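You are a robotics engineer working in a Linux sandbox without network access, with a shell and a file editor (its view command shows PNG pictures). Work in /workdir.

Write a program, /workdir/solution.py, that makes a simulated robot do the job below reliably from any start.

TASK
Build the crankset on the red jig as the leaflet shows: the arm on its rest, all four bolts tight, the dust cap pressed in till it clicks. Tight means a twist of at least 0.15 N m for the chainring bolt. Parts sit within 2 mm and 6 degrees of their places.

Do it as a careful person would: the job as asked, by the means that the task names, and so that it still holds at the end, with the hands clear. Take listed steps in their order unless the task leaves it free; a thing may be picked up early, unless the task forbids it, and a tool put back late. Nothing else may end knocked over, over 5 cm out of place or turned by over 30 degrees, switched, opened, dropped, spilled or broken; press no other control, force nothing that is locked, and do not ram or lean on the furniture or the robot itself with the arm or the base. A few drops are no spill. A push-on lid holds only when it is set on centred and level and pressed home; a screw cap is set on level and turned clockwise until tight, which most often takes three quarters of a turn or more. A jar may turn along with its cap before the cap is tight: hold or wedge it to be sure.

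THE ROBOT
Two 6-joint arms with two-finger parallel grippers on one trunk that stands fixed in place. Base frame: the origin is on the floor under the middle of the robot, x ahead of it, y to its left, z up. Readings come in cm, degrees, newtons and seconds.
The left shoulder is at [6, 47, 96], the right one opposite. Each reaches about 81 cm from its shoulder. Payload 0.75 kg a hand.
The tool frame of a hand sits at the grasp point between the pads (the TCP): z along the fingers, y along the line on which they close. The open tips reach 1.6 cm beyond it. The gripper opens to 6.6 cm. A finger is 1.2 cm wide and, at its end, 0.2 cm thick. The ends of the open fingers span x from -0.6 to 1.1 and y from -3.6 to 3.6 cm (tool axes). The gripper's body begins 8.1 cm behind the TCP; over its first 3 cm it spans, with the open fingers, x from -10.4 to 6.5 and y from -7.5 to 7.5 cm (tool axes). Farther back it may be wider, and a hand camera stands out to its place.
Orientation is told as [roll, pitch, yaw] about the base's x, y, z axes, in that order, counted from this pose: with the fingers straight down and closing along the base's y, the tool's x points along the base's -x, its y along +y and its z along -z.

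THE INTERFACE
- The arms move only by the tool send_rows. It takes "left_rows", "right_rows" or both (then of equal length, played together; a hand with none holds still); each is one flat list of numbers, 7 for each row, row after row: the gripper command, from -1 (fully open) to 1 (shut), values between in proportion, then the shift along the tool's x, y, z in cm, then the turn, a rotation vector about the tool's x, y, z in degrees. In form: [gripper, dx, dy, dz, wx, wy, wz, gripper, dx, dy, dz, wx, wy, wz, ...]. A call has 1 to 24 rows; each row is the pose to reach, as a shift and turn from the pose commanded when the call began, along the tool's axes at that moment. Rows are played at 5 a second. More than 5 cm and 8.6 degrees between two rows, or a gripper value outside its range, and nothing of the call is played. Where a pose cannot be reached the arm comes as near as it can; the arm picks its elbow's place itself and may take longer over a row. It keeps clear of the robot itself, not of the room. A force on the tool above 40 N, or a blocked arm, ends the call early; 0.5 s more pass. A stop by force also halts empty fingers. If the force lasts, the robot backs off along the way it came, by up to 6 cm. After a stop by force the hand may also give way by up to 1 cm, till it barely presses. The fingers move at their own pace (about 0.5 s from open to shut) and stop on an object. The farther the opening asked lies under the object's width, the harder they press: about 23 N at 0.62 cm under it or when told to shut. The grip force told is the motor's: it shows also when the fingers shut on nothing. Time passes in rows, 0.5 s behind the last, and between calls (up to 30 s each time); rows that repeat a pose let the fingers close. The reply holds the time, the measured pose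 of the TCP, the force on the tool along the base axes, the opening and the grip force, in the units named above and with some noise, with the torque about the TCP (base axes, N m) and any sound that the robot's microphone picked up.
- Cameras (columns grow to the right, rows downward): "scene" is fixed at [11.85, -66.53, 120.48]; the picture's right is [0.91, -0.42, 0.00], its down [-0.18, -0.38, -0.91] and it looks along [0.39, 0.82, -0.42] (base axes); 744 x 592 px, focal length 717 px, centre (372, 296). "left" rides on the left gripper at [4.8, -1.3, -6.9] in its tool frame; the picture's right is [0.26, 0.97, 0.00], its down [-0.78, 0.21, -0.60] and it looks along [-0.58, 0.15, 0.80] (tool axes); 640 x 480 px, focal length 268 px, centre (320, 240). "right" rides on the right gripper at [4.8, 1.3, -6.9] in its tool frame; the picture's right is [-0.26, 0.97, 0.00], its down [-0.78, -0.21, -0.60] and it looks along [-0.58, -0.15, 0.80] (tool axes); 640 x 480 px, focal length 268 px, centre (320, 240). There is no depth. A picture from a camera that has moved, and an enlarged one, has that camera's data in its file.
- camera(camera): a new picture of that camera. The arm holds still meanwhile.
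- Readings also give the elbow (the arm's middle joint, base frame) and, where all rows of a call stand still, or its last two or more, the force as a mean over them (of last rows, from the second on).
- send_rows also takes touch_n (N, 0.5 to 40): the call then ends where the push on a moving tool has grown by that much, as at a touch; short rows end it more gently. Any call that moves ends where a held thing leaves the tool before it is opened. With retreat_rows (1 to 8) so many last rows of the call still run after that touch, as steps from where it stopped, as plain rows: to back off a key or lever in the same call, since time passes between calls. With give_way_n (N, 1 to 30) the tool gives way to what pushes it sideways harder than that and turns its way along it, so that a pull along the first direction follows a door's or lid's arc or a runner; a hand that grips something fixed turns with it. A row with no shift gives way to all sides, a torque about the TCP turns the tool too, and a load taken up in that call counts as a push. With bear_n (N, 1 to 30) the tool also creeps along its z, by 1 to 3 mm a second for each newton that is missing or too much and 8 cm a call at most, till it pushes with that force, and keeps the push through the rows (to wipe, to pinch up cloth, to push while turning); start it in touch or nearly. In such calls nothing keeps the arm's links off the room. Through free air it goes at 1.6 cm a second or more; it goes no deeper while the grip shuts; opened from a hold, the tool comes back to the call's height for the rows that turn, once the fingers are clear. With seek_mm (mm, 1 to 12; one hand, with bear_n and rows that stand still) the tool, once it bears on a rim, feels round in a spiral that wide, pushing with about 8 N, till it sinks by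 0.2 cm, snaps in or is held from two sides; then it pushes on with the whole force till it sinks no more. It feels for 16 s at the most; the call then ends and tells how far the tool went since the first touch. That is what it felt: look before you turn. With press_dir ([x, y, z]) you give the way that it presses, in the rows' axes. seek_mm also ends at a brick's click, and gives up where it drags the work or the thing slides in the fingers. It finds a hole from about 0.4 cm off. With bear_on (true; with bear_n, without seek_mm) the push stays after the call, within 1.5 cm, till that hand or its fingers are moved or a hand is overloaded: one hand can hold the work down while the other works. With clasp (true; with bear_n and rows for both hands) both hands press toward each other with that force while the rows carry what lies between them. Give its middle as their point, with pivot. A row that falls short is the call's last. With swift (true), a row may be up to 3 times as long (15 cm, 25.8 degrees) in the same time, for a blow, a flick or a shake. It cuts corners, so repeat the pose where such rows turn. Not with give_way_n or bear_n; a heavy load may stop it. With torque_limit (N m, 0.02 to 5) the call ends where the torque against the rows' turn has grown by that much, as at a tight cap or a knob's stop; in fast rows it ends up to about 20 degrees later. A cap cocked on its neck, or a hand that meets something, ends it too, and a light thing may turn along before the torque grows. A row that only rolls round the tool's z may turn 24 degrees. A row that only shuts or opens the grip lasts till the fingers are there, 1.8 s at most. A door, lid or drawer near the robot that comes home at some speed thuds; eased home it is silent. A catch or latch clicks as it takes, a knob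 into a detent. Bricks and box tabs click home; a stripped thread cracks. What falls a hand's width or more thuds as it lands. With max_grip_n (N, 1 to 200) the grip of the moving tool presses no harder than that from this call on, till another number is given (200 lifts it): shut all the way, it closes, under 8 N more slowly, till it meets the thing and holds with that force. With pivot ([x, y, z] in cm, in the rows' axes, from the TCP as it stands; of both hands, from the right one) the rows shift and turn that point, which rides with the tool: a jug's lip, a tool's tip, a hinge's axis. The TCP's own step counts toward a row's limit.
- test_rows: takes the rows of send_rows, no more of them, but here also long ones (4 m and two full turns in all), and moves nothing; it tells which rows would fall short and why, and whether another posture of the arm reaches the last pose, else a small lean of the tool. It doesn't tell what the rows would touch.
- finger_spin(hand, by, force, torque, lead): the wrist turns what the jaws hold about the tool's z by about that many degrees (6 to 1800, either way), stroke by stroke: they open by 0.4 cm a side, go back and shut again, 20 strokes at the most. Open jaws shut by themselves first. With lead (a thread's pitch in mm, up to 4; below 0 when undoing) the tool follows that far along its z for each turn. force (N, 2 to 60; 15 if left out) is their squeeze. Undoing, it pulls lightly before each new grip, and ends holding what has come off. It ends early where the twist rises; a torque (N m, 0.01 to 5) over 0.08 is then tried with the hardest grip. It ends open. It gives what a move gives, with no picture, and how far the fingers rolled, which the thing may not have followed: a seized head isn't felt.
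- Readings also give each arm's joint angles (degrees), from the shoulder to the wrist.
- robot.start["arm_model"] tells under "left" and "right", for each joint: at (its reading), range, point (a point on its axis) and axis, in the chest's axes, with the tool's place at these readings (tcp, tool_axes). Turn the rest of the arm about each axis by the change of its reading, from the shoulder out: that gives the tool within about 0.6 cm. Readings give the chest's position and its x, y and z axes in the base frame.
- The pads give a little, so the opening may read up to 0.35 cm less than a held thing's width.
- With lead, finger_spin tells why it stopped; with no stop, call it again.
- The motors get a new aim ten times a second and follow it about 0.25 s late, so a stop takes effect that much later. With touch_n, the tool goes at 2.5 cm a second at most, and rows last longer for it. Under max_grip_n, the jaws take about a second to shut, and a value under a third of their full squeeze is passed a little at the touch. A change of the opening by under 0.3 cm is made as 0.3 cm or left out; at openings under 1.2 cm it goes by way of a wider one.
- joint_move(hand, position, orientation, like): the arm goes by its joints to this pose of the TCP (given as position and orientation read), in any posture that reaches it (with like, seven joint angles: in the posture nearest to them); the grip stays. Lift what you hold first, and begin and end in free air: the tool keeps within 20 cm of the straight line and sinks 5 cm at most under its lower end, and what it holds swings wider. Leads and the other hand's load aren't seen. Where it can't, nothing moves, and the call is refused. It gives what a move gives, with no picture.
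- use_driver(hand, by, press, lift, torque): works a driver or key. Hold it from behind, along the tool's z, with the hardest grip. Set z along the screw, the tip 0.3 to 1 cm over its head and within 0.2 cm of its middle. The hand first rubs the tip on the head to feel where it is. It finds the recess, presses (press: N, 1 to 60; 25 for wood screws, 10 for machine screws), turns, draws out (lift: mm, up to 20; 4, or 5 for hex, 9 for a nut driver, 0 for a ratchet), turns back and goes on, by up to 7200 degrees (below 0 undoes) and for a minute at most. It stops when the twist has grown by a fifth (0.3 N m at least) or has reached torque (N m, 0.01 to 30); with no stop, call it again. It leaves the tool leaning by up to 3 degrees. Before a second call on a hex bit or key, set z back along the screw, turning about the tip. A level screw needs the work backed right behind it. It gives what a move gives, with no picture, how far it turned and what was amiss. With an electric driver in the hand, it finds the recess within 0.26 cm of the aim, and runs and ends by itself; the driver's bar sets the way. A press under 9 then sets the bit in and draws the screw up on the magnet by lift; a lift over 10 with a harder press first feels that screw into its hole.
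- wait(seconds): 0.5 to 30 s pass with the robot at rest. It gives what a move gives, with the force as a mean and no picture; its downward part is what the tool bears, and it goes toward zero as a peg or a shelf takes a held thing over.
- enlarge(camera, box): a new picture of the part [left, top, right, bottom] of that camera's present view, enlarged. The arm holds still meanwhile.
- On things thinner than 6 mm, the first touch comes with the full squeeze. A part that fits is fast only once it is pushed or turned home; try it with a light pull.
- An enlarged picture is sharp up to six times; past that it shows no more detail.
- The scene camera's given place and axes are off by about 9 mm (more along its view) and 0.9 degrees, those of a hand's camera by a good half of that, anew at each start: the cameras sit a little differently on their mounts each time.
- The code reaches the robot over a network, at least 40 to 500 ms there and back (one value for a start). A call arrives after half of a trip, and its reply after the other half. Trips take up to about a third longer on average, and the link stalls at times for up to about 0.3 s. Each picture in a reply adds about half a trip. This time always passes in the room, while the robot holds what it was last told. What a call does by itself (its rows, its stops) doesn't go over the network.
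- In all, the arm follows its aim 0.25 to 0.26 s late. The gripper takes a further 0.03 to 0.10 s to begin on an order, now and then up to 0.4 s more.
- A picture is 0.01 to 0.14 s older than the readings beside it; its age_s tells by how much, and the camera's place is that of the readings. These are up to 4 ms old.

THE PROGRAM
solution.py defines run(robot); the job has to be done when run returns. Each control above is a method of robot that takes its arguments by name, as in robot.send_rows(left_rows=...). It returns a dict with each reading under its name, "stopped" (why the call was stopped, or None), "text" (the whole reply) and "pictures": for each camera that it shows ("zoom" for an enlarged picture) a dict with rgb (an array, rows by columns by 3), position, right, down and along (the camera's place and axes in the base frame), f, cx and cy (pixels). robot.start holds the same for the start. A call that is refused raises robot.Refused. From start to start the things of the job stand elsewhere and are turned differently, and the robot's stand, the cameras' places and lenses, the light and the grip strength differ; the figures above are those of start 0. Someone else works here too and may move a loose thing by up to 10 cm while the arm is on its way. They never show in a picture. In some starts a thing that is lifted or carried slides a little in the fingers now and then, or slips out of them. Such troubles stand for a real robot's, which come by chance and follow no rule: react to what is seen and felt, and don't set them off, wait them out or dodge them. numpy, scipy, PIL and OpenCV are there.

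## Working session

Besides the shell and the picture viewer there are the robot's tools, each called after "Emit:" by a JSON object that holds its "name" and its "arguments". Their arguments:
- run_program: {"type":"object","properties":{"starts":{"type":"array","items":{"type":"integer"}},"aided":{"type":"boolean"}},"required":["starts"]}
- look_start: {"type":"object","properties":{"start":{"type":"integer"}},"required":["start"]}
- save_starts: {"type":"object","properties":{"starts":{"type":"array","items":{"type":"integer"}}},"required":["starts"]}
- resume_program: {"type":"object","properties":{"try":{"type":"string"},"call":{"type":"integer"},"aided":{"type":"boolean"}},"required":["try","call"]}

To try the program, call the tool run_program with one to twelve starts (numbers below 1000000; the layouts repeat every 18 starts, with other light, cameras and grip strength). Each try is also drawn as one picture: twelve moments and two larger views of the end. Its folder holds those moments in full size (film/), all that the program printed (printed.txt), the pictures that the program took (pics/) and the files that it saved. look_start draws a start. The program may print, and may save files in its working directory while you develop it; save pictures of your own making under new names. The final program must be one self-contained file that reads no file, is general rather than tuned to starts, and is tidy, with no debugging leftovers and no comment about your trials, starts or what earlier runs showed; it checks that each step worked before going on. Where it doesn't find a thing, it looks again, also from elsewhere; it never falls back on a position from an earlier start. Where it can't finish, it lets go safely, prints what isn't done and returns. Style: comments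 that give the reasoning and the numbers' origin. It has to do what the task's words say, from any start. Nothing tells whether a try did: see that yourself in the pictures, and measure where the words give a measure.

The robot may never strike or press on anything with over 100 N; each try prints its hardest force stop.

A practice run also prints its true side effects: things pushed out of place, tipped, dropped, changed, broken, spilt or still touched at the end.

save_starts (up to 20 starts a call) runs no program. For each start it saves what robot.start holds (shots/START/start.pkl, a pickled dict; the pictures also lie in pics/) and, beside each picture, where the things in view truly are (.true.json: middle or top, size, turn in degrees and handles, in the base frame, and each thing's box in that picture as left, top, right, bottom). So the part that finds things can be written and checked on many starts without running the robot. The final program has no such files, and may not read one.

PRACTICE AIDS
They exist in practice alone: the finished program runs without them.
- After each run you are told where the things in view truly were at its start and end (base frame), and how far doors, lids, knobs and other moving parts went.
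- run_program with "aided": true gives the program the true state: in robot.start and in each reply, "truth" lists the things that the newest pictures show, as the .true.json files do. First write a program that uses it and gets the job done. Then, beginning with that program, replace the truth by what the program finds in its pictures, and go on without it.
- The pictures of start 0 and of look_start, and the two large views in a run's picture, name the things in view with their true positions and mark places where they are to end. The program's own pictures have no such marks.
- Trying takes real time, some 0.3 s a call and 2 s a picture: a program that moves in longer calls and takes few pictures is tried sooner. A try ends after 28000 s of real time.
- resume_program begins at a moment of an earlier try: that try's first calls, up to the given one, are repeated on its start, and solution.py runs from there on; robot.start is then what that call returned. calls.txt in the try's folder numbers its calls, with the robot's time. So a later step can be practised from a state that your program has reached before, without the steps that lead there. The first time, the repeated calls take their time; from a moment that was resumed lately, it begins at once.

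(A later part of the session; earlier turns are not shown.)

```bash
cd /workdir; cut -c1-260 runs/016_start1/dbg.txt | tail -50; cat src/a_geom.py src/b_kin.py src/g_arm.py
```

```text
[11 17] left [ 0.   -0.04 -0.06 -1.1  -1.2   0.32] [52.83 21.51 73.92] -90.4 [0.35 0.3  0.28 0.3  0.26] [0.79 0.87 0.93 0.94 0.84]
[11 17] == 0 sleeve nut
[11 17]  direct cost 0.701
[13 20]   sight sleeve nut 0.851 [-0.25  0.29  0.03 -0.01 -0.    5.17]
[13 20]   grasp 0.728 lean 10.004 q [-53.31  32.54 105.26   6.91  34.14 -23.42]
[15 23]      tap [-0.5  -0.29  1.03] 0.281
[16 24]   gripped [-0.05  0.02  0.1   0.28] width 0.87 33.2
[17 25]  held ([33.5, 11.8, 77.4], 1, -24.0, [76.5, 78.2])
[19 28]   load 0.977 [0.02 0.01 0.01 0.15 0.01 0.  ]
[19 28]   mark 0.775 [ 0.02  0.03 -0.01 -0.01  0.02 -0.05] tilt 0.078
[20 30]      tap [-0.07 -0.01  1.33] 0.191
[21 32]      tap [ 0.19 -0.03  1.74] 0.077
[25 36]   sight sleeve nut 0.744 [ 0.01 -0.01  0.1   0.03  0.04  0.08]
[25 36]  END [56.49 17.81 77.9 ] ([56.7, 17.7, 78.8], 0, -30.0, [78.0, 79.7])
[27 40]   sight bolt 0.764 [-0.38  0.26  0.06 -0.03 -0.03  0.  ]
[27 40]   grasp 1.486 lean 25.041 q [-56.39  52.37  62.06  -1.23  41.9    4.71]
[29 43]      tap [0.61 0.32 1.52] -0.077
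[30 44]      tap [ 1.28 -0.84  1.49] -0.128
[31 46]      tap [-0.38  0.26 -1.38] 0.248
[32 47]   gripped [ 0.    0.05 -0.14  0.25] width 1.06 32.4
[35 52]   load 0.787 [ 0.01 -0.01  0.03  0.57 -1.02 -0.  ]
[35 52] mark 0.887 [ 0.01 -0.01  0.08 -0.01  0.01 -0.  ]
[36 54]      tap [-0.16 -0.4   2.79] 0.085
[37 54] ([56.7, 17.7, 80.3], 1, -61.0, [79.4, 81.3]) ([56.7, 17.7, 78.8], 1, -30.0, [78.0, 79.7]) [-8.5, 5.1, 6.4]
[38 56]      tap [-1.78  0.21  0.32] 0.084
[39 56] ([56.8, 17.6, 80.6], 1, -61.0, [79.6, 81.6]) ([56.8, 17.6, 79.1], 1, -30.0, [78.2, 80.0]) [-6.9, 3.2, 6.0]
[40 58]      tap [-0.34  0.23  0.72] -0.131
[41 58] ([56.7, 17.7, 80.5], 1, -61.0, [79.6, 81.5]) ([56.7, 17.7, 79.0], 1, -30.0, [78.2, 79.9]) [-0.9, 1.0, 7.2]
[42 59]      tap [ 0.12 -0.05  2.77] -0.229
[43 59] ([56.7, 17.7, 80.3], 1, -60.0, [79.4, 81.3]) ([56.7, 17.7, 78.8], 1, -30.0, [78.0, 79.7]) [-9.9, 6.4, 6.8]
[44 61]      tap [-0.46  0.97  0.19] 0.299
[45 61] ([56.7, 17.6, 80.6], 1, -61.0, [79.6, 81.5]) ([56.7, 17.6, 79.1], 1, -30.0, [78.2, 80.0]) [-2.1, 0.6, 7.7]
[46 63]      tap [0.4  0.18 2.66] 0.064
[47 63] ([56.7, 17.8, 80.3], 1, -61.0, [79.4, 81.3]) ([56.7, 17.7, 78.8], 1, -30.0, [78.0, 79.7]) [-7.9, 4.6, 4.8]
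[48 65] turned F [-16.7, 6.8, 2.9] T [0.09, -0.2, 0.07] w 1.06 33.1 [-0.8  0.9  0.4] []
[50 67]     ([56.7, 17.7, 80.3], 0, -110.0, [79.4, 81.3]) (-32.0, [78.0, 79.7]) 0.796 [ 0.01  0.04 -0.01]
[53 75] turned F [-16.1, 6.5, 4.5] T [0.05, -0.15, 0.06] w 1.03 32.8 [ 0.1  3.2 -1.2] []
[55 76]     ([56.7, 17.5, 80.3], 7, 131.0, [79.3, 81.4]) (-32.0, [78.0, 79.9]) 0.704 [ 0.   -0.24  0.03]
[58 84] turned F [-14.8, 6.3, 4.4] T [0.02, -0.21, 0.09] w 1.03 33.3 [ 0.3  4.2 -2.9] []
[60 86]     ([56.6, 17.5, 80.3], 7, 11.0, [79.3, 81.4]) (-32.0, [78.0, 79.9]) 0.694 [-0.02 -0.06 -0.07]
[63 94] turned F [-14.1, 5.6, 1.7] T [0.03, -0.28, 0.05] w 0.0 23.4 [-1.   0.4  0.9] []
[65 96]     ([62.1, 17.4, 74.7], 91, -101.0, [73.9, 75.4]) (-19.0, [74.0, 75.4]) 0.052 [-0.33 -0.01 -0.14]
import cv2
import numpy as np
from scipy.optimize import least_squares
from scipy.spatial.transform import Rotation

cv2.setNumThreads(1)

# ---------------------------------------------------------------------------------------------
# Geometry.  Lengths are in cm, angles in degrees, poses are 4 x 4 matrices.
# ---------------------------------------------------------------------------------------------

inv = np.linalg.inv
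norm = np.linalg.norm
UP = np.array([0.0, 0.0, 1.0])
FINGERS_DOWN = np.diag([-1.0, 1.0, -1.0, 1.0])  # the tool at roll = pitch = yaw = 0


def shift(x=0.0, y=0.0, z=0.0):
    m = np.eye(4)
    m[:3, 3] = x, y, z
    return m


def turn(axis, angle):
    """Rotation about the x (0), y (1) or z (2) axis."""
    c, s = np.cos(np.radians(angle)), np.sin(np.radians(angle))
    i, j = (axis + 1) % 3, (axis + 2) % 3
    m = np.eye(4)
    m[i, i], m[i, j], m[j, i], m[j, j] = c, -s, s, c
    return m


def flat(x, y, z, yaw=0.0):
    """Pose of a thing that lies level."""
    return shift(x, y, z) @ turn(2, yaw)


def from_steps(v):
    """Pose(s) from [shift, rotation vector]."""
    v = np.asarray(v, float)
    m = np.tile(np.eye(4), v.shape[:-1] + (1, 1))
    m[..., :3, :3] = Rotation.from_rotvec(v[..., 3:], degrees=True).as_matrix()
    m[..., :3, 3] = v[..., :3]
    return m


def to_steps(m):
    return np.r_[m[:3, 3], Rotation.from_matrix(m[:3, :3]).as_rotvec(degrees=True)]


def apply(m, points):
    return np.asarray(points, float) @ m[:3, :3].T + m[:3, 3]


def place_of(m):
    return m[:3, 3].copy()


def yaw_of(m):
    return np.degrees(np.arctan2(m[1, 0], m[0, 0]))


def tilt_of(m):
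    return np.degrees(np.arccos(np.clip(m[2, 2], -1, 1)))


def wrap(angle, period=360.0):
    return (angle + period / 2) % period - period / 2


def polar(radius, angle, z=0.0):
    a = np.radians(angle)
    return np.stack(np.broadcast_arrays(radius * np.cos(a), radius * np.sin(a), z), -1)


def ball(centre, radius):
    return np.asarray(centre) + radius * np.vstack([np.eye(3), -np.eye(3)])


def frame(x_axis, y_axis, z_axis, origin):
    """The nearest proper pose to three rounded axes."""
    u, _, v = np.linalg.svd(np.array([x_axis, y_axis, z_axis], float).T)
    m = shift(*origin)
    m[:3, :3] = u @ v
    return m


def tool_axes(heading, lean):
    """Fingers down, but leaning about their closing line so that they point toward `heading`."""
    return turn(2, heading) @ turn(1, -lean) @ FINGERS_DOWN


# ---------------------------------------------------------------------------------------------
# Kinematics.  Link lengths are those of robot.start["arm_model"].
# ---------------------------------------------------------------------------------------------

LINKS = ((2, (0, 0, 0)), (1, (6, 0, 30)), (1, (20, 0, 0)),
         (0, (10, 0, 0)), (1, (10.5, 0, 0)), (0, (9.47, 0, 0)))
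UPPER_ARM, FOREARM, HAND = np.hypot(6, 30), 30.0, 19.97
KINK = np.arctan2(6, 30)
FLANGE_TO_TOOL = turn(1, 90)


def forward(shoulder, q):
    """Tool pose for waist, shoulder, elbow, forearm roll, wrist pitch and wrist roll."""
    m = shift(*shoulder)
    for (axis, link), angle in zip(LINKS, q - np.array([0, 0, 90, 0, 0, 0])):
        m = m @ turn(axis, angle) @ shift(*link)
    return m @ FLANGE_TO_TOOL


def wrist_of(tool):
    return tool[..., :3, 3] - HAND * tool[..., :3, 2]


def backward(shoulder, tool):
    """The joint angles for a tool pose (or for each of many), elbow up."""
    x, y, z = np.moveaxis(wrist_of(tool) - shoulder, -1, 0)
    waist = np.arctan2(y, x)
    bend = np.arccos(np.clip((x * x + y * y + z * z - UPPER_ARM ** 2 - FOREARM ** 2)
                             / (2 * UPPER_ARM * FOREARM), -1, 1))
    lift = (np.arctan2(np.hypot(x, y), z)
            - np.arctan2(FOREARM * np.sin(bend), UPPER_ARM + FOREARM * np.cos(bend)))
    forearm = Rotation.from_euler("ZY", np.c_[waist.ravel(), np.ravel(lift + bend) - np.pi / 2])
    r = (forearm.inv().as_matrix().reshape(tool.shape[:-2] + (3, 3))
         @ (tool @ FLANGE_TO_TOOL.T)[..., :3, :3])
    return np.degrees(np.stack([waist, lift - KINK, bend + KINK,
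                                np.arctan2(r[..., 1, 0], -r[..., 2, 0]),
                                np.arccos(np.clip(r[..., 0, 0], -1, 1)),
                                np.arctan2(r[..., 0, 1], r[..., 0, 2])], -1))


class Model:
    """One arm's geometry: what its joint readings mean, and where its camera sits."""

    def __init__(self, side):
        self.side = side
        self.shoulder = np.array([6.0, 47.0 if side == "left" else -47.0, 96.0])
        self.mount = nominal_mount(side)
        self.gains = np.ones(3, np.float32)
        self.width = 6.6
        self.set_offsets(np.zeros(6))

    def set_offsets(self, offsets):
        """The joints' zeros turn the hand by degrees, yet its tips are read right within mm."""
        q = np.array([0, 10, 80, 0, 90, 0.0])
        self.offsets = offsets
        self.base = self.shoulder + (forward(self.shoulder, q)
                                     - forward(self.shoulder, q + offsets))[:3, 3]

    def set_level(self, rise):
        """Make both arms agree on the table's height."""
        self.base = self.base + rise * UP

    def true_pose(self, q):
        return forward(self.base, q + self.offsets)

    def joints_for(self, tool):
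        return backward(self.base, tool) - self.offsets


def nominal_mount(side):
    """Hand camera in the tool frame, as the pictures' data give it."""
    s = 1 if side == "right" else -1
    return frame((-0.256 * s, 0.967, 0), (-0.776, -0.205 * s, -0.597),
                 (-0.577, -0.153 * s, 0.802), (4.785, 1.265 * s, -6.93))


def read_pose(reply, side):
    m = shift(*reply[side + "_position"])
    m[:3, :3] = Rotation.from_euler("xyz", reply[side + "_orientation"], degrees=True).as_matrix()
    return m @ FINGERS_DOWN


def camera_pose(picture):
    return frame(picture["right"], picture["down"], picture["along"], picture["position"])


# ---------------------------------------------------------------------------------------------
# Moving.  Each soft joint stops short of its command by an angle that depends on the way it
# last ran (friction), so commands lead the wanted angle by that much; the leads are learned.
# ---------------------------------------------------------------------------------------------

FULL_STRETCH = 60.3  # of 60.6 from shoulder to wrist
PLAY = np.array([0.16, 0.96, 0.5, 0.15, 0.18, 0.18])  # half the friction band of each joint
STILL = np.array([0.02, 0.02, 0.03, 0.05, 0.04, 0.1])  # smaller steps are not worth making
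FINE_JOINTS = [1, 3, 4, 5]
TIP = np.array([0.32, 0.0, 1.6])  # midway between the fingers' ends, in the tool frame


class Mishap(Exception):
    """A step went wrong and may be tried again."""


class Arm(Model):
    def __init__(self, robot, side):
        super().__init__(side)
        self.robot = robot
        self.bias, self.opening, self.learned = np.zeros(3), 6.6, np.zeros(6)
        self.take(robot.start)
        self.aim = self.reading
        self.load = self.held = None  # the part in the fingers, and its pose in the tool frame

    def take(self, reply):
        self.reply = reply
        self.reading = read_pose(reply, self.side)
        self.width = reply[self.side + "_width"]
        self.q = backward(self.shoulder, shift(*self.bias) @ self.reading)

    @property
    def tool(self):
        return self.true_pose(self.q)

    def strain(self, tools):
        """How awkward each pose is; infinite where it, or 3 cm over it, is out of reach.

        A nearly straight arm or wrist is close to a singularity, where it moves inexactly.
        """
        _, _, elbow, roll, pitch, spin = np.moveaxis(self.joints_for(tools), -1, 0)
        out = wrist_of(tools) - self.base
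        stretch = np.maximum(norm(out, axis=-1), norm(out + 3 * UP, axis=-1))
        cost = (((stretch - 54).clip(0) / 3) ** 2 + ((32 - pitch).clip(0) / 10) ** 2
                + (roll / 70) ** 2 + (spin / 110) ** 2)
        return np.where((stretch < FULL_STRETCH - 0.2) & (pitch > 13) & (pitch < 120) & (elbow < 168)
                        & (np.abs(roll) < 100) & (np.abs(spin) < 160), cost, np.inf)

    def bearing(self, point):
        return np.degrees(np.arctan2(point[1] - self.base[1], point[0] - self.base[0]))

    def slack(self, q):
        """The command under which each joint rests amid its friction band: weight pulls it down."""
        reach = norm((wrist_of(forward(self.shoulder, q)) - self.shoulder)[:2])
        return q + self.learned + np.array([0, -0.025 * reach, -0.5, 0, 0.08, 0])

    def view_from(self, picture):
        """A picture's data tell the hand's pose without the readings' small steady error."""
        view = View(self, picture)
        error = forward(self.shoulder, view.q)[:3, 3] - self.reading[:3, 3] - self.bias
        self.bias = self.bias + (0.15 if self.bias.any() else 1) * error.clip(-0.1, 0.1)
        self.q = view.q
        return view

    def look(self):
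        view = self.view_from(self.robot.camera(camera=self.side)["pictures"][self.side])
        self.lens = view.f, view.centre
        return view

    def zoom(self, points, most=6.0):
        """An enlarged picture that just holds these points."""
        f, centre = self.lens
        p = apply(inv(self.tool @ self.mount), np.reshape(points, (-1, 3)))
        u = centre + f * p[:, :2] / np.maximum(p[:, 2:], 1.0)
        size = np.array([640, 480])
        half = size * np.clip((np.ptp(u, axis=0) / size).max(), 1 / most, 1) / 2
        middle = np.clip((u.min(0) + u.max(0)) / 2, half, size - half)
        box = [int(round(x)) for x in (*(middle - half), *(middle + half))]
        return self.view_from(self.robot.enlarge(camera=self.side, box=box)["pictures"]["zoom"])

    def anchor(self, tool=None):
        """Rows count from a command that is never told; an absolute move makes it known."""
        aim = forward(self.shoulder, self.slack(self.q if tool is None else self.joints_for(tool)))
        angles = Rotation.from_matrix((aim @ FINGERS_DOWN)[:3, :3]).as_euler("xyz", degrees=True)
        self.take(self.robot.joint_move(hand=self.side, position=aim[:3, 3].tolist(),
                                        orientation=angles.tolist(),
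                                        like=list(self.reply[self.side + "_joint angles"])))
        self.aim = aim

    def send(self, aims, **options):
        """Play commanded poses, one to a row or more if it is long, in as few calls as can be."""
        poses = [self.aim]
        for aim in aims:
            last, step = poses[-1], to_steps(inv(poses[-1]) @ aim)
            count = int(max(norm(step[:3]) / 4.9, norm(step[3:]) / 8.5)) + 1
            poses += [last @ from_steps(step * (i + 1) / count) for i in range(count)]
        for first in range(1, len(poses), 24):
            part = poses[first:first + 24]
            rows = [[float(np.clip(1 - self.opening / 3.3, -1, 1)), *to_steps(inv(self.aim) @ pose)]
                    for pose in part]
            self.take(self.robot.send_rows(**{self.side + "_rows": np.ravel(rows).tolist()},
                                           **options))
            self.aim = part[-1]
            if self.reply["stopped"]:
                self.aim = self.reading  # a stop makes the measured pose the commanded one
                raise Mishap(f"the {self.side} arm stopped: {self.reply['stopped']}")

    def between(self, start, end, pace):
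        """Poses from start to end, `pace` cm or 2.4 times as many degrees apart at most."""
        move = end[:3, 3] - start[:3, 3]
        spin = to_steps(inv(start) @ end)[3:]
        count = max(norm(move) / pace, norm(spin) / min(7.4, 2.4 * pace))
        # The last steps are short, so that the lagging arm cuts no corner and does not overshoot.
        times = np.arange(1, np.ceil(count) + 1) / max(np.ceil(count), 1) if count > 1 else [1.0]
        if norm(move) > 1.5 and pace > 1:
            times = np.r_[times[:-1], 1 - 0.4 / len(times), 1 - 0.12 / len(times), 1]
        poses = [shift(*(t * move)) @ start @ from_steps(np.r_[0, 0, 0, t * spin]) for t in times]
        for i, pose in enumerate(poses):
            out = wrist_of(pose) - self.base
            poses[i] = shift(*(out * min(0, FULL_STRETCH / norm(out) - 1))) @ pose
        return poses

    def route(self, targets, pace, start=None):
        poses, here = [], self.tool if start is None else start
        for target in targets:
            qa, qb = self.joints_for(here), self.joints_for(target)
            if abs(qa[5] - qb[5]) > 140:  # the short way round might pass the wrist's stop
                middle = self.true_pose((qa + qb) / 2)
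                middle[:3, 3] = (here[:3, 3] + target[:3, 3]) / 2
                poses, here = poses + self.between(here, middle, pace), middle
            poses, here = poses + self.between(here, target, pace), target
        return poses

    def commands(self, poses):
        """Commands that lead each joint by its friction, and the way in which each ran last."""
        aims, turning_point, way = [], self.q.copy(), np.zeros(6)
        for pose in poses:
            q = self.joints_for(pose)
            step = q - turning_point
            runs = (np.abs(step) > STILL) | (step * way > 0)
            way = np.where(runs, np.sign(step), way)
            turning_point = np.where(runs, q, turning_point)
            aims.append(forward(self.shoulder, self.slack(q) + way * PLAY))
        return aims, way

    def go(self, *targets, pace=3.6, opening=None, free=True):
        """Straight lines through the targets.  In free air, what is missed is learned."""
        before, poses = self.q, self.route(targets, pace)
        aims, way = self.commands(poses)
        self.opening = self.opening if opening is None else opening
        self.send(aims)
        if free:
            wanted = self.joints_for(poses[-1])
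            ran = (way != 0) & (np.abs(wanted - before) > 0.3)
            self.learned = self.learned + 0.3 * ran * np.clip(wanted - self.q, -1.5, 1.5)
            self.robot.notes.append(("go", self.side, before, wanted, self.q, way, backward(self.shoulder, self.aim), self.reply["time"], self.load and self.load.kind.name))  # DEV

    def travel(self, blocks, *targets, opening=None):
        """Up, over and down to the first target, just high enough for the hand and its load."""
        balls = hand_balls(max(self.width, opening or 0))
        if self.load:
            bulk = underside(self.load.kind.blocks)
            balls = np.vstack([balls, np.c_[apply(self.held, bulk[:, :3]), bulk[:, 3]]])
        ends = self.tool, targets[0]
        margin = min(1.5, clearance(blocks, balls, ends).max())
        for level in TABLE + np.arange(2, 24, 1.5):
            corners = [raised(end, level - end[2, 3]) if end[2, 3] < level else end for end in ends]
            crossing = corners[:1] + self.route(corners[1:], 1.5, corners[0])
            if clearance(blocks, balls, crossing).min() >= margin:
                break
        # The arm trails its command and cuts corners, so it goes a little higher on a long way.
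        extra = min(1.5, 0.15 * norm(ends[0][:2, 3] - ends[1][:2, 3]))
        corners = [raised(end, level + extra - end[2, 3]) for end in ends if end[2, 3] < level + extra]
        self.go(*corners, *targets, opening=opening)

    def fine_step(self, point, miss):
        """Joint steps that shift `point` (tool frame) and turn the heading by `miss`.

        The waist and the elbow stay put: their long levers make their steps too coarse.
        """
        tool, slopes, step = self.tool, [], np.zeros(6)
        for joint in FINE_JOINTS:
            other = self.true_pose(self.q + 0.01 * np.eye(6)[joint])
            slopes.append(self.miss(other, point, tool) / 0.01)
        step[FINE_JOINTS] = np.linalg.solve(np.array(slopes).T, miss)
        return step

    def miss(self, target, point, tool=None):
        """The shift of `point` and the turn about the upright that lead to the target."""
        tool = self.tool if tool is None else tool
        return np.r_[apply(target, point) - apply(tool, point), to_steps(target @ inv(tool))[5]]

    def settle(self, target, tolerance):
        """Trim the fingers' ends onto a target; tolerance: (sideways, upright)."""
        tapper, miss = Tapper(self, target, TIP), self.miss(target, TIP)
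        for _ in range(4):
            if norm(miss[:2]) < tolerance[0] and abs(miss[2]) < tolerance[1]:
                break
            miss = tapper.tap(0.2, 0.0)
            tapper.deepen(-0.7 * miss[2])
        return miss

    def grip(self, opening, **options):
        self.opening = opening
        self.send([self.aim], **options)

    def relax(self):
        """Stop pressing: command each joint to where it is."""
        self.send([forward(self.shoulder, self.slack(self.q))])

    def viewpoint(self, blocks, point, distance, swing=0.0, lean=0.0):
        """A pose that points at `point`, as near as may be to this distance, swing and lean."""
        wishes = [(distance + back, swing + aside, more) for back in (0, 3, 7, 12)
                  for aside in range(-45, 46, 15) for more in LEANS]
        poses = np.array([reach_to(point, self.bearing(point) + s, k, d) for d, s, k in wishes])
        cost = 0.3 * self.strain(poses) + (((wishes - np.array([distance, swing, lean]))
                                            / (3, 25, 15)) ** 2).sum(1)
        cost[clearance(blocks, hand_balls(self.opening), poses) < 1.2] = np.inf
        return poses[np.argmin(cost)] if np.isfinite(cost.min()) else None


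def reach_to(point, heading, lean, back=0.0):
    """The tool pose with the fingers' ends at `point`, or `back` short of it."""
    return shift(*point) @ tool_axes(heading, lean) @ shift(*(-TIP - back * UP))


def raised(pose, height):
    return shift(0, 0, height) @ pose


class Tapper:
    """Sets a held part down again and again.  Each move lands some 0.5 mm off at random, more
    than most fits allow, so the mean miss is trimmed away and a lucky tap goes in."""

    def __init__(self, arm, target, point):
        self.arm, self.point, self.target, self.count = arm, point, target, 0
        self.command = arm.slack(arm.q + arm.fine_step(point, arm.miss(target, point)))
        self.down = arm.fine_step(point, [0, 0, -1, 0])
        self.last = arm.slack(arm.q)

    def aim_at(self, target):
        self.command = self.command + self.arm.fine_step(
            self.point, self.arm.miss(target, self.point, self.target))
        self.target = target

    def level(self, depth, way, command=None):
        command = self.command if command is None else command
        return command + depth * self.down + way * PLAY[1] * np.eye(6)[1]

    def deepen(self, depth):
        self.command = self.command + depth * self.down

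    def play(self, commands):
        self.arm.send([forward(self.arm.shoulder, c) for c in commands])
        return self.arm.miss(self.target, self.point)

    def tap(self, lift, press):
        """Up by `lift`, over, and down till `press` under the target; gives what is missing."""
        rows = [self.level(-lift, -1, self.last)] * (self.count > 0) + [self.level(-lift, -1)]
        miss = self.play(rows + [self.level(depth, 1) for depth in (-lift / 2, min(press, 0.05), press)])
        self.last, self.count = self.command, self.count + 1
        gain = max(0.35, 0.9 / self.count)
        self.command = self.command + self.arm.fine_step(self.point, miss * (gain, gain, 0, gain))
        dbg("     tap", turn(2, -self.arm.q[0])[:3, :3] @ miss[:3] * 10, miss[3])  # DEV
        return miss
```

```bash
cd /workdir; cat src/c_vision.py src/h_survey.py src/f_room.py
```

```text
# ---------------------------------------------------------------------------------------------
# Seeing.  The metal parts mirror their surroundings, so they are found by their edges: a shape
# is a list of edge points with their directions, which is matched and then fitted to a picture.
# ---------------------------------------------------------------------------------------------


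def arc(centre, radius, count, start=0.0, end=360.0):
    a = start + (np.arange(count) + 0.5) * (end - start) / count
    return np.c_[np.asarray(centre) + polar(radius, a), polar(np.sign(end - start), a + 90)]


def segment(a, b, count, margin=0.1):
    a, b = np.asarray(a, float), np.asarray(b, float)
    t = np.linspace(margin, 1 - margin, count)[:, None] if count != 1 else np.array([[0.5]])
    return np.c_[a + t * (b - a), np.tile((b - a) / norm(b - a), (count, 1))]


def moved(m, edges):
    return np.c_[apply(m, edges[:, :3]), edges[:, 3:] @ m[:3, :3].T]


def prism(corners, bottom, top, eye, count, margin=0.1):
    """Top edges of an upright prism (corners counter-clockwise), and the foot where it shows."""
    edges = []
    for a, b in zip(corners, np.roll(corners, -1, 0)):
        edges.append(segment((*a[:2], top), (*b[:2], top), count, margin))
        if (eye[0] - a[0]) * (b[1] - a[1]) - (eye[1] - a[1]) * (b[0] - a[0]) > 0:
            edges.append(segment((*a[:2], bottom), (*b[:2], bottom), count, margin))
    return np.vstack(edges)


def plate(outline, bottom, top, eye):
    """Silhouette of a flat plate (material left of its outline): the foot where a wall shows."""
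    shows = ((eye - outline[:, :3]) * np.cross(outline[:, 3:], UP)).sum(1) > 0
    edges = outline.copy()
    edges[:, 2] = np.where(shows, bottom, top)
    return edges


def facing(eye, radius, z, count, half=75):
    """The arc of a circle about the z axis that lies toward `eye`."""
    toward = np.degrees(np.arctan2(eye[1], eye[0]))
    return arc((0, 0, z), radius, count, toward - half, toward + half)


def wall(eye, radius, bottom, top, sides, foot):
    """The two side lines of a cylinder about the z axis, and the near arc of its foot."""
    far = np.hypot(eye[0], eye[1])
    if far < 1.3 * radius:
        return np.zeros((0, 6))
    toward, half = np.degrees(np.arctan2(eye[1], eye[0])), np.degrees(np.arccos(radius / far))
    return np.vstack([segment(polar(radius, a, bottom), polar(radius, a, top), sides, 0.15)
                      for a in (toward - half, toward + half)]
                     + [facing(eye, radius, bottom, foot, half)])


def unhidden(edges, eye, drums):
    """Leave out the points that lie behind upright cylinders (x, y, radius, bottom, top)."""
    p, keep = edges[:, :3], np.ones(len(edges), bool)
    d = eye - p
    a = (d[:, :2] ** 2).sum(1) + 1e-9
    dz = np.where(np.abs(d[:, 2]) < 1e-9, 1e-9, d[:, 2])
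    for x, y, radius, bottom, top in drums:
        o = p[:, :2] - (x, y)
        b = (o * d[:, :2]).sum(1)
        room = b * b - a * ((o * o).sum(1) - (radius - 0.01) ** 2)
        root = np.sqrt(np.maximum(room, 0))
        t0, t1 = (bottom + 0.01 - p[:, 2]) / dz, (top - 0.01 - p[:, 2]) / dz
        enter = np.maximum.reduce([(-b - root) / a, np.minimum(t0, t1), 0 * a])
        keep &= (room <= 0) | (enter >= np.minimum((-b + root) / a, np.maximum(t0, t1)))
    return edges[keep]


def behind(points, eye, body, margin=0.0):
    """Which points a convex body hides.  A body: outward normals, and a point on each face."""
    normals, anchors = (np.array(part, float) for part in body)
    room = (normals * anchors).sum(1) + margin - points @ normals.T
    rate = (eye - points) @ normals.T
    t = room / np.where(np.abs(rate) < 1e-9, 1e-9, rate)
    return np.where(rate < 0, t, 0).max(-1).clip(0) < np.where(rate >= 0, t, 1).min(-1)


def finger_bodies(width):
    return [([(0, 0, 1), (0, -s, -0.097), (0, s, 0.45), (1, 0, 0.215), (-1, 0, 0.352)],
             [(0, 0, 1.6), (0, s * width / 2, 1.6), (0, s * (width / 2 + 0.25), 1.6),
              (0.8, 0, 1.6), (-0.15, 0, 1.6)]) for s in (1, -1)]


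def sample(image, at, border=cv2.BORDER_REPLICATE):
    at = at.astype(np.float32)
    if at.ndim == 2:
        return sample(image, at[:, None], border)[:, 0] if len(at) else image[:0, 0]
    return np.concatenate([cv2.remap(image, at[i:i + 30000, :, 0], at[i:i + 30000, :, 1],
                                     cv2.INTER_LINEAR, borderMode=border)
                           for i in range(0, len(at), 30000)])


class View:
    """A hand camera's picture, with the arm's joint angles when it was taken."""

    def __init__(self, arm, picture):
        self.arm, self.width = arm, arm.width
        self.rgb = np.asarray(picture["rgb"])
        self.f = picture["f"]
        self.centre = np.array([picture["cx"], picture["cy"]]) - 0.5
        self.size = np.array(self.rgb.shape[1::-1])
        self.q = backward(arm.shoulder, camera_pose(picture) @ inv(nominal_mount(arm.side)))
        # The square root evens out edges in light and in shade.
        self.image = cv2.GaussianBlur(np.sqrt(self.rgb.astype(np.float32) / 255), (0, 0), 0.8)
        self.flows = {}

    @property
    def tool(self):
        return self.arm.true_pose(self.q)

    @property
    def camera(self):
        return self.tool @ self.arm.mount

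    def project(self, in_camera):
        return self.centre + self.f * in_camera[..., :2] / np.maximum(in_camera[..., 2:], 0.3)

    def pixels(self, points):
        p = np.asarray(points, float)
        return self.project(apply(inv(self.camera), p.reshape(-1, 3))).reshape(p.shape[:-1] + (2,))

    def on_level(self, pixels, z):
        """Where the rays through these pixels meet the level z."""
        c, p = self.camera, (np.asarray(pixels, float) - self.centre) / self.f
        rays = np.concatenate([p, np.ones(p.shape[:-1] + (1,))], -1) @ c[:3, :3].T
        return c[:3, 3] + rays * ((z - c[2, 3]) / np.minimum(rays[..., 2:], -1e-3))

    def shows(self, points, margin=0.04):
        """Which of these points lie in the picture and not behind a finger."""
        u = self.pixels(points)
        seen = np.all((u > 3) & (u < self.size - 4), -1)
        for body in finger_bodies(self.width):
            seen &= ~behind(apply(inv(self.tool), points), self.arm.mount[:3, 3], body, margin)
        return seen

    def trace(self, m, edges):
        """Pixels and picture normals of edge points whose frame is m in the camera's."""
        u = self.project(apply(m, edges[:, :3]))
        d = self.project(apply(m, edges[:, :3] + 0.01 * edges[:, 3:])) - u
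        d /= norm(d, axis=1)[:, None] + 1e-12
        return u, np.c_[d[:, 1], -d[:, 0]]

    def edges_of(self, shape, pose):
        edges = shape(apply(inv(pose), self.camera[:3, 3]))
        return edges[self.shows(apply(pose, edges[:, :3]))]

    def scale(self, point):
        """Pixels to the cm at that point."""
        return self.f / max(apply(inv(self.camera), point)[2], 1.0)

    def flow(self, blur):
        """Edge direction at each pixel (as a doubled angle), the same for weak and strong edges."""
        if blur not in self.flows:
            if 0 not in self.flows:
                gx, gy = (cv2.Sobel(self.image, -1, *k, scale=1 / 8) for k in ((1, 0), (0, 1)))
                xx, xy, yy = (gx * gx).sum(2), (gx * gy).sum(2), (gy * gy).sum(2)
                grain = 6 * np.median((xx + yy)[::4, ::4]) + 4e-5
                self.flows[0] = np.dstack([xx - yy, 2 * xy]) / (xx + yy + grain)[..., None]
            if blur:
                self.flows[blur] = cv2.GaussianBlur(self.flows[0], (0, 0), blur)
        return self.flows[blur]

    def nearest_edges(self, u, n, reach, image=None):
        """The strongest step within `reach` pixels along each normal; near ones count more."""
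        s = np.arange(-np.ceil(reach) - 1.5, np.ceil(reach) + 1.51, 0.5)
        v = sample(self.image if image is None else image, u[:, None] + n[:, None] * s[:, None])
        g = (v[:, 4:] - v[:, :-4]) / 2
        g = norm(g, axis=2) if g.ndim == 3 else np.maximum(g, 0)
        s, rows = s[2:-2], np.arange(len(u))
        peaks = (g[:, 1:-1] >= g[:, :-2]) & (g[:, 1:-1] >= g[:, 2:])
        k = np.argmax(peaks * np.sqrt(g[:, 1:-1]) * np.exp(-0.5 * (s[1:-1] / reach) ** 2), 1) + 1
        a, b, c = g[rows, k - 1], g[rows, k], g[rows, k + 1]
        off = s[k] + 0.5 * np.clip(0.5 * (a - c) / np.minimum(a - 2 * b + c, -1e-9), -1, 1)
        found = u + n * off[:, None]
        along = (sample(self.flow(0), found) * doubled(n)).sum(1)
        return found, peaks[rows, k - 1] & (along > 0.35)


def doubled(n):
    return np.stack([n[..., 0] ** 2 - n[..., 1] ** 2, 2 * n[..., 0] * n[..., 1]], -1)


def likeness(view, edges, poses, blur):
    """For each of many poses, how well the picture's edges run along the shape's (-1 to 1)."""
    m = (inv(view.camera) @ poses).astype(np.float32)
    e = edges.astype(np.float32)
    p = e[:, :3] @ m[:, :3, :3].transpose(0, 2, 1) + m[:, None, :3, 3]
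    t = e[:, 3:] @ m[:, :3, :3].transpose(0, 2, 1)
    d = t[..., :2] * p[..., 2:] - p[..., :2] * t[..., 2:]
    d /= np.sqrt(d[..., :1] ** 2 + d[..., 1:] ** 2) + 1e-9
    seen = sample(view.flow(blur), view.project(p), cv2.BORDER_CONSTANT)
    return -(seen * doubled(d)).sum((1, 2)) / max(len(edges), 1)


def climb(score, spread, count=500, rounds=6):
    """Cross-entropy search: draw around the best guesses so far.  score(guesses, 0..1)."""
    rng, spread = np.random.default_rng(0), np.asarray(spread, float)
    guesses = rng.normal(size=(3 * count, len(spread))) * spread
    guesses[0] = 0
    for i in range(rounds):
        best = guesses[np.argsort(-score(guesses, i / rounds))[:30]]
        scatter = 0.4 * np.cov(best.T) + np.diag(spread ** 2) * 1e-4 + 1e-12 * np.eye(len(spread))
        noise = rng.normal(size=(count, len(spread))) @ np.linalg.cholesky(scatter).T
        guesses = np.vstack([best, best[rng.integers(30, size=count)] + noise])
    return guesses[np.argmax(score(guesses, 0.999))]


class Fit:
    """A shape's pose, the share of its edge points that were found, and those points."""

    def __init__(self, pose, share, seen, sights):
        self.pose, self.share, self.seen, self.sights = pose, share, seen, sights


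def fit(views, shape, pose, spread, reaches=(4, 3, 2, 2), prior=None, image=None):
    """Draw a shape onto the nearest edges.  spread: how far it may leave `prior`, in its axes."""
    prior, weight = pose if prior is None else prior, 1 / np.asarray(spread, float) ** 2
    for reach in reaches:
        sights, total = [], 0
        for view in views:
            edges = view.edges_of(shape, pose)
            total += len(edges)
            if len(edges):
                u, n = view.trace(inv(view.camera) @ pose, edges)
                found, ok = view.nearest_edges(u, n, reach, image)
                sights.append((view, edges[ok, :3], found[ok], n[ok]))
        near = 0
        for _ in range(4):
            h, g, near = np.diag(weight), weight * to_steps(inv(prior) @ pose), 0
            for view, points, found, n in sights:
                m = inv(view.camera) @ pose
                p = apply(m, points)
                miss = ((view.project(p) - found) * n).sum(1)
                pull = (view.f / p[:, 2:]
                        * np.c_[n, -(n * p[:, :2]).sum(1) / p[:, 2]]) @ m[:3, :3]
                j = np.c_[pull, np.radians(np.cross(points, pull))]
                # Neighbouring points err alike, so all of them count as some 30 free ones.
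                sigma = max(0.5, reach / 4)
                w = min(1, 30 / max(len(miss), 1)) / (sigma ** 2 + miss ** 2)
                h, g = h + j.T @ (w[:, None] * j), g + j.T @ (w * miss)
                near += (np.abs(miss) < max(0.8, 0.012 * view.scale(pose[:3, 3]))).sum()
            pose = pose @ from_steps(-np.linalg.solve(h, g))
    return Fit(pose, near / max(total, 1), total, sights)


def find(view, shape, guess, spread, prior_spread=None, count=500):
    """Search about a guess, then fit.  The shape is searched in all axes with a spread."""
    spread = np.asarray(spread, float)
    edges = view.edges_of(shape, guess)
    if len(edges) < 8:
        return Fit(guess, 0.0, len(edges), [])
    edges = edges[::max(1, len(edges) // 110)]
    coarse = 4 if view.scale(guess[:3, 3]) * spread[:2].max() > 12 else 2

    def score(steps, stage):
        blur = (coarse, 2, 1)[int(3 * stage)]
        return (likeness(view, edges, guess @ from_steps(steps), blur)
                - 0.002 * ((steps / spread) ** 2).sum(1))

    pose = guess @ from_steps(climb(score, spread, count))
    return fit([view], shape, pose, spread if prior_spread is None else prior_spread,
               (3, 2, 2), guess)


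def scan(view, shape, guess, radius, yaws=(0,), keep=3):
    """The likeliest level poses within `radius` of a guess, best first."""
    step = 2.5 / view.scale(guess[:3, 3])
    line = np.arange(-radius, radius + step, step)
    grid = np.stack(np.meshgrid(line, line), -1).reshape(-1, 2)
    moves = from_steps(np.c_[grid, np.zeros((len(grid), 4))])
    scores = []
    for yaw in yaws:
        pose = guess @ turn(2, yaw)
        edges = shape(apply(inv(pose), view.camera[:3, 3]))
        scores.append(likeness(view, edges[::max(1, len(edges) // 60)], moves @ pose, 2))
    scores, poses = np.array(scores), []
    for _ in range(keep):
        k, i = np.unravel_index(np.argmax(scores), scores.shape)
        poses.append(moves[i] @ guess @ turn(2, yaws[k]))
        scores[:, norm(grid - grid[i], axis=1) < max(0.3, 3 * step)] = -1
    return poses


def learn_arm(arm, colour, shape, corners, top, blocks, sights):
    """Calibrate an arm on a slab and give the slab's pose.  sights: (point, distance, swing, lean)."""
    view = arm.view_from(arm.robot.start["pictures"][arm.side])
    arm.lens = view.f, view.centre
    fingers = seat_camera(view)
    balance_colours(view)
    arm.anchor()
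    pose = slab_guess(view, colour, corners, top)
    fits = [find_slab(view, colour, shape, corners, top, pose, 4, 2.5)]
    pose, _ = calibrate(arm, fingers, fits, pose)
    for i, (point, distance, swing, lean) in enumerate(sights):
        room = np.vstack([TABLE_BLOCK, placed(pose, blocks)])
        arm.travel(room, arm.viewpoint(room, apply(pose, point), distance, swing, lean))
        view = arm.look()
        fits.append(find_slab(view, colour, shape, corners, top, pose, *((1.5, 1.0) if i == 0 else (0.5, 0.4))))
        pose, misses = calibrate(arm, fingers, fits, pose)
    dbg(arm.side, arm.offsets, pose[:3, 3], round(yaw_of(pose), 1), np.array(misses), np.array([f.share for f in fits]))  # DEV
    arm.set_level(TABLE - pose[2, 3])
    return flat(*pose[:2, 3], TABLE, yaw_of(pose))


JIG_SIGHTS = (((5, 0, 1), 16, 0, 8), ((1, 0, 4), 7, 45, 0), ((1, 0, 4), 7, -45, 0), ((0, 0, 4), 6, 0, 25))
BOARD_SIGHTS = (((0, 0, 2), 22, -25, 10), ((-9, -3, 2), 12, 20, 0), ((6, -5, 2), 14, -45, 0), ((-4, -4, 2), 13, -20, 28))


# ---------------------------------------------------------------------------------------------
# Keeping clear.  The room is a list of upright blocks, the hand a list of balls.
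# ---------------------------------------------------------------------------------------------

TABLE_BLOCK = np.array([(50, 0, 0, 80, 120, 0, 0, TABLE)], float)
JIG_BLOCKS = np.array([(6.4, 0, 0, 12.6, 6.2, 0, 0, PLATE_TOP)] + [pillar(*d) for d in JIG_DRUMS])

# The places on the crank board.  The hex key stands in a holder, its handle across the board;
# it counts as a wall, since the hand comes down from above.
CRANK_STAND = shift(-10.45, 4.6, 2.5)
SPACER_PEGS = [shift(x, -3.6, 2.7) for x in (-2.1, 1.9, 5.9, 9.9)]
BOLT_CUPS = [shift(x, y, 2.0) for x in (-14.1, -10.1) for y in (-7.8, -3.6)]
BOARD_BLOCKS = np.array([(0, 0, 0, 16, 10, 0, 0, BOARD_TOP), pillar(13, 5.5, 1.4, 0, 6.0),
                         (13, 5.5, 90, 3.7, 0, 1.2, 0, 13.7),
                         pillar(-10.45, 4.6, 1.6, 0, 2.5), pillar(4.0, 4.6, 1.2, 0, 3.7)]
                        + [pillar(*p[:2, 3], 0.65, 0, 2.65) for p in SPACER_PEGS]
                        + [pillar(*p[:2, 3], 1.0, 0, 3.1) for p in BOLT_CUPS])

# Balls (x, y, z, radius) in the tool frame, with some margin except at the fingers' ends.
# A finger's y counts from its inner face.
FINGER_BALLS = np.array([(0.1, 0.15, 1.25, 0.3), (0.55, 0.15, 1.25, 0.3), (0.0, 0.4, 0.5, 0.5),
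                         (0.65, 0.4, 0.5, 0.5), (0.2, 0.7, -0.6, 1.0), (0.0, 1.3, -2.3, 1.7),
                         (-0.3, 1.8, -4.5, 2.4)])
BODY_BALLS = np.array([(-0.8, y, -7.9, 2.9) for y in (-6.5, -3.3, 0, 3.3, 6.5)]
                      + [(5.3, y, -7.7, 2.0) for y in (-1.4, 1.4)]
                      + [(-8.3, 0, -10.3, 3.6), (-1, 0, -12, 3.8), (0, 0, -16, 3.8), (0, 0, -20, 4)])


def hand_balls(opening):
    finger = FINGER_BALLS + (0, opening / 2, 0, 0)
    return np.vstack([finger, finger * (1, -1, 1, 1), BODY_BALLS])


def placed(pose, blocks):
    """The blocks of a thing that stands at this pose."""
    middles = apply(pose, np.c_[blocks[:, :2], np.zeros(len(blocks))])
    return np.c_[middles[:, :2], blocks[:, 2] + yaw_of(pose), blocks[:, 3:6],
                 blocks[:, 6:] + middles[:, 2:]]


def underside(blocks):
    """Points (as balls) on the lower rims of a thing's blocks."""
    points = [apply(flat(x, y, bottom, yaw), polar(radius, np.arange(0, 360, 45)) + (along, 0, 0))
              for x, y, yaw, half, _, radius, bottom, _ in blocks
              for along in np.linspace(-half, half, int(half) + 1)]
    return np.pad(np.vstack(points), ((0, 0), (0, 1)))


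def clearance(blocks, balls, poses):
    """The least gap between the blocks and the balls, for each pose of the balls' frame."""
    poses = np.asarray(poses, np.float32)
    p = balls[:, :3].astype(np.float32) @ np.swapaxes(poses[..., :3, :3], -1, -2)
    p += poses[..., None, :3, 3]
    least = np.full(p.shape[:-1], np.inf, np.float32)
    for x, y, yaw, half_x, half_y, radius, bottom, top in blocks:
        local = np.abs((p[..., :2] - (x, y)) @ turn(2, yaw)[:2, :2]) - (half_x, half_y)
        side = norm(local.clip(0), axis=-1) + local.max(-1).clip(None, 0) - radius
        height = np.maximum(p[..., 2] - top, bottom - p[..., 2])
        gap = np.hypot(side.clip(0), height.clip(0)) + np.maximum(side, height).clip(None, 0)
        least = np.minimum(least, gap)
    return (least - balls[:, 3]).min(-1)
```

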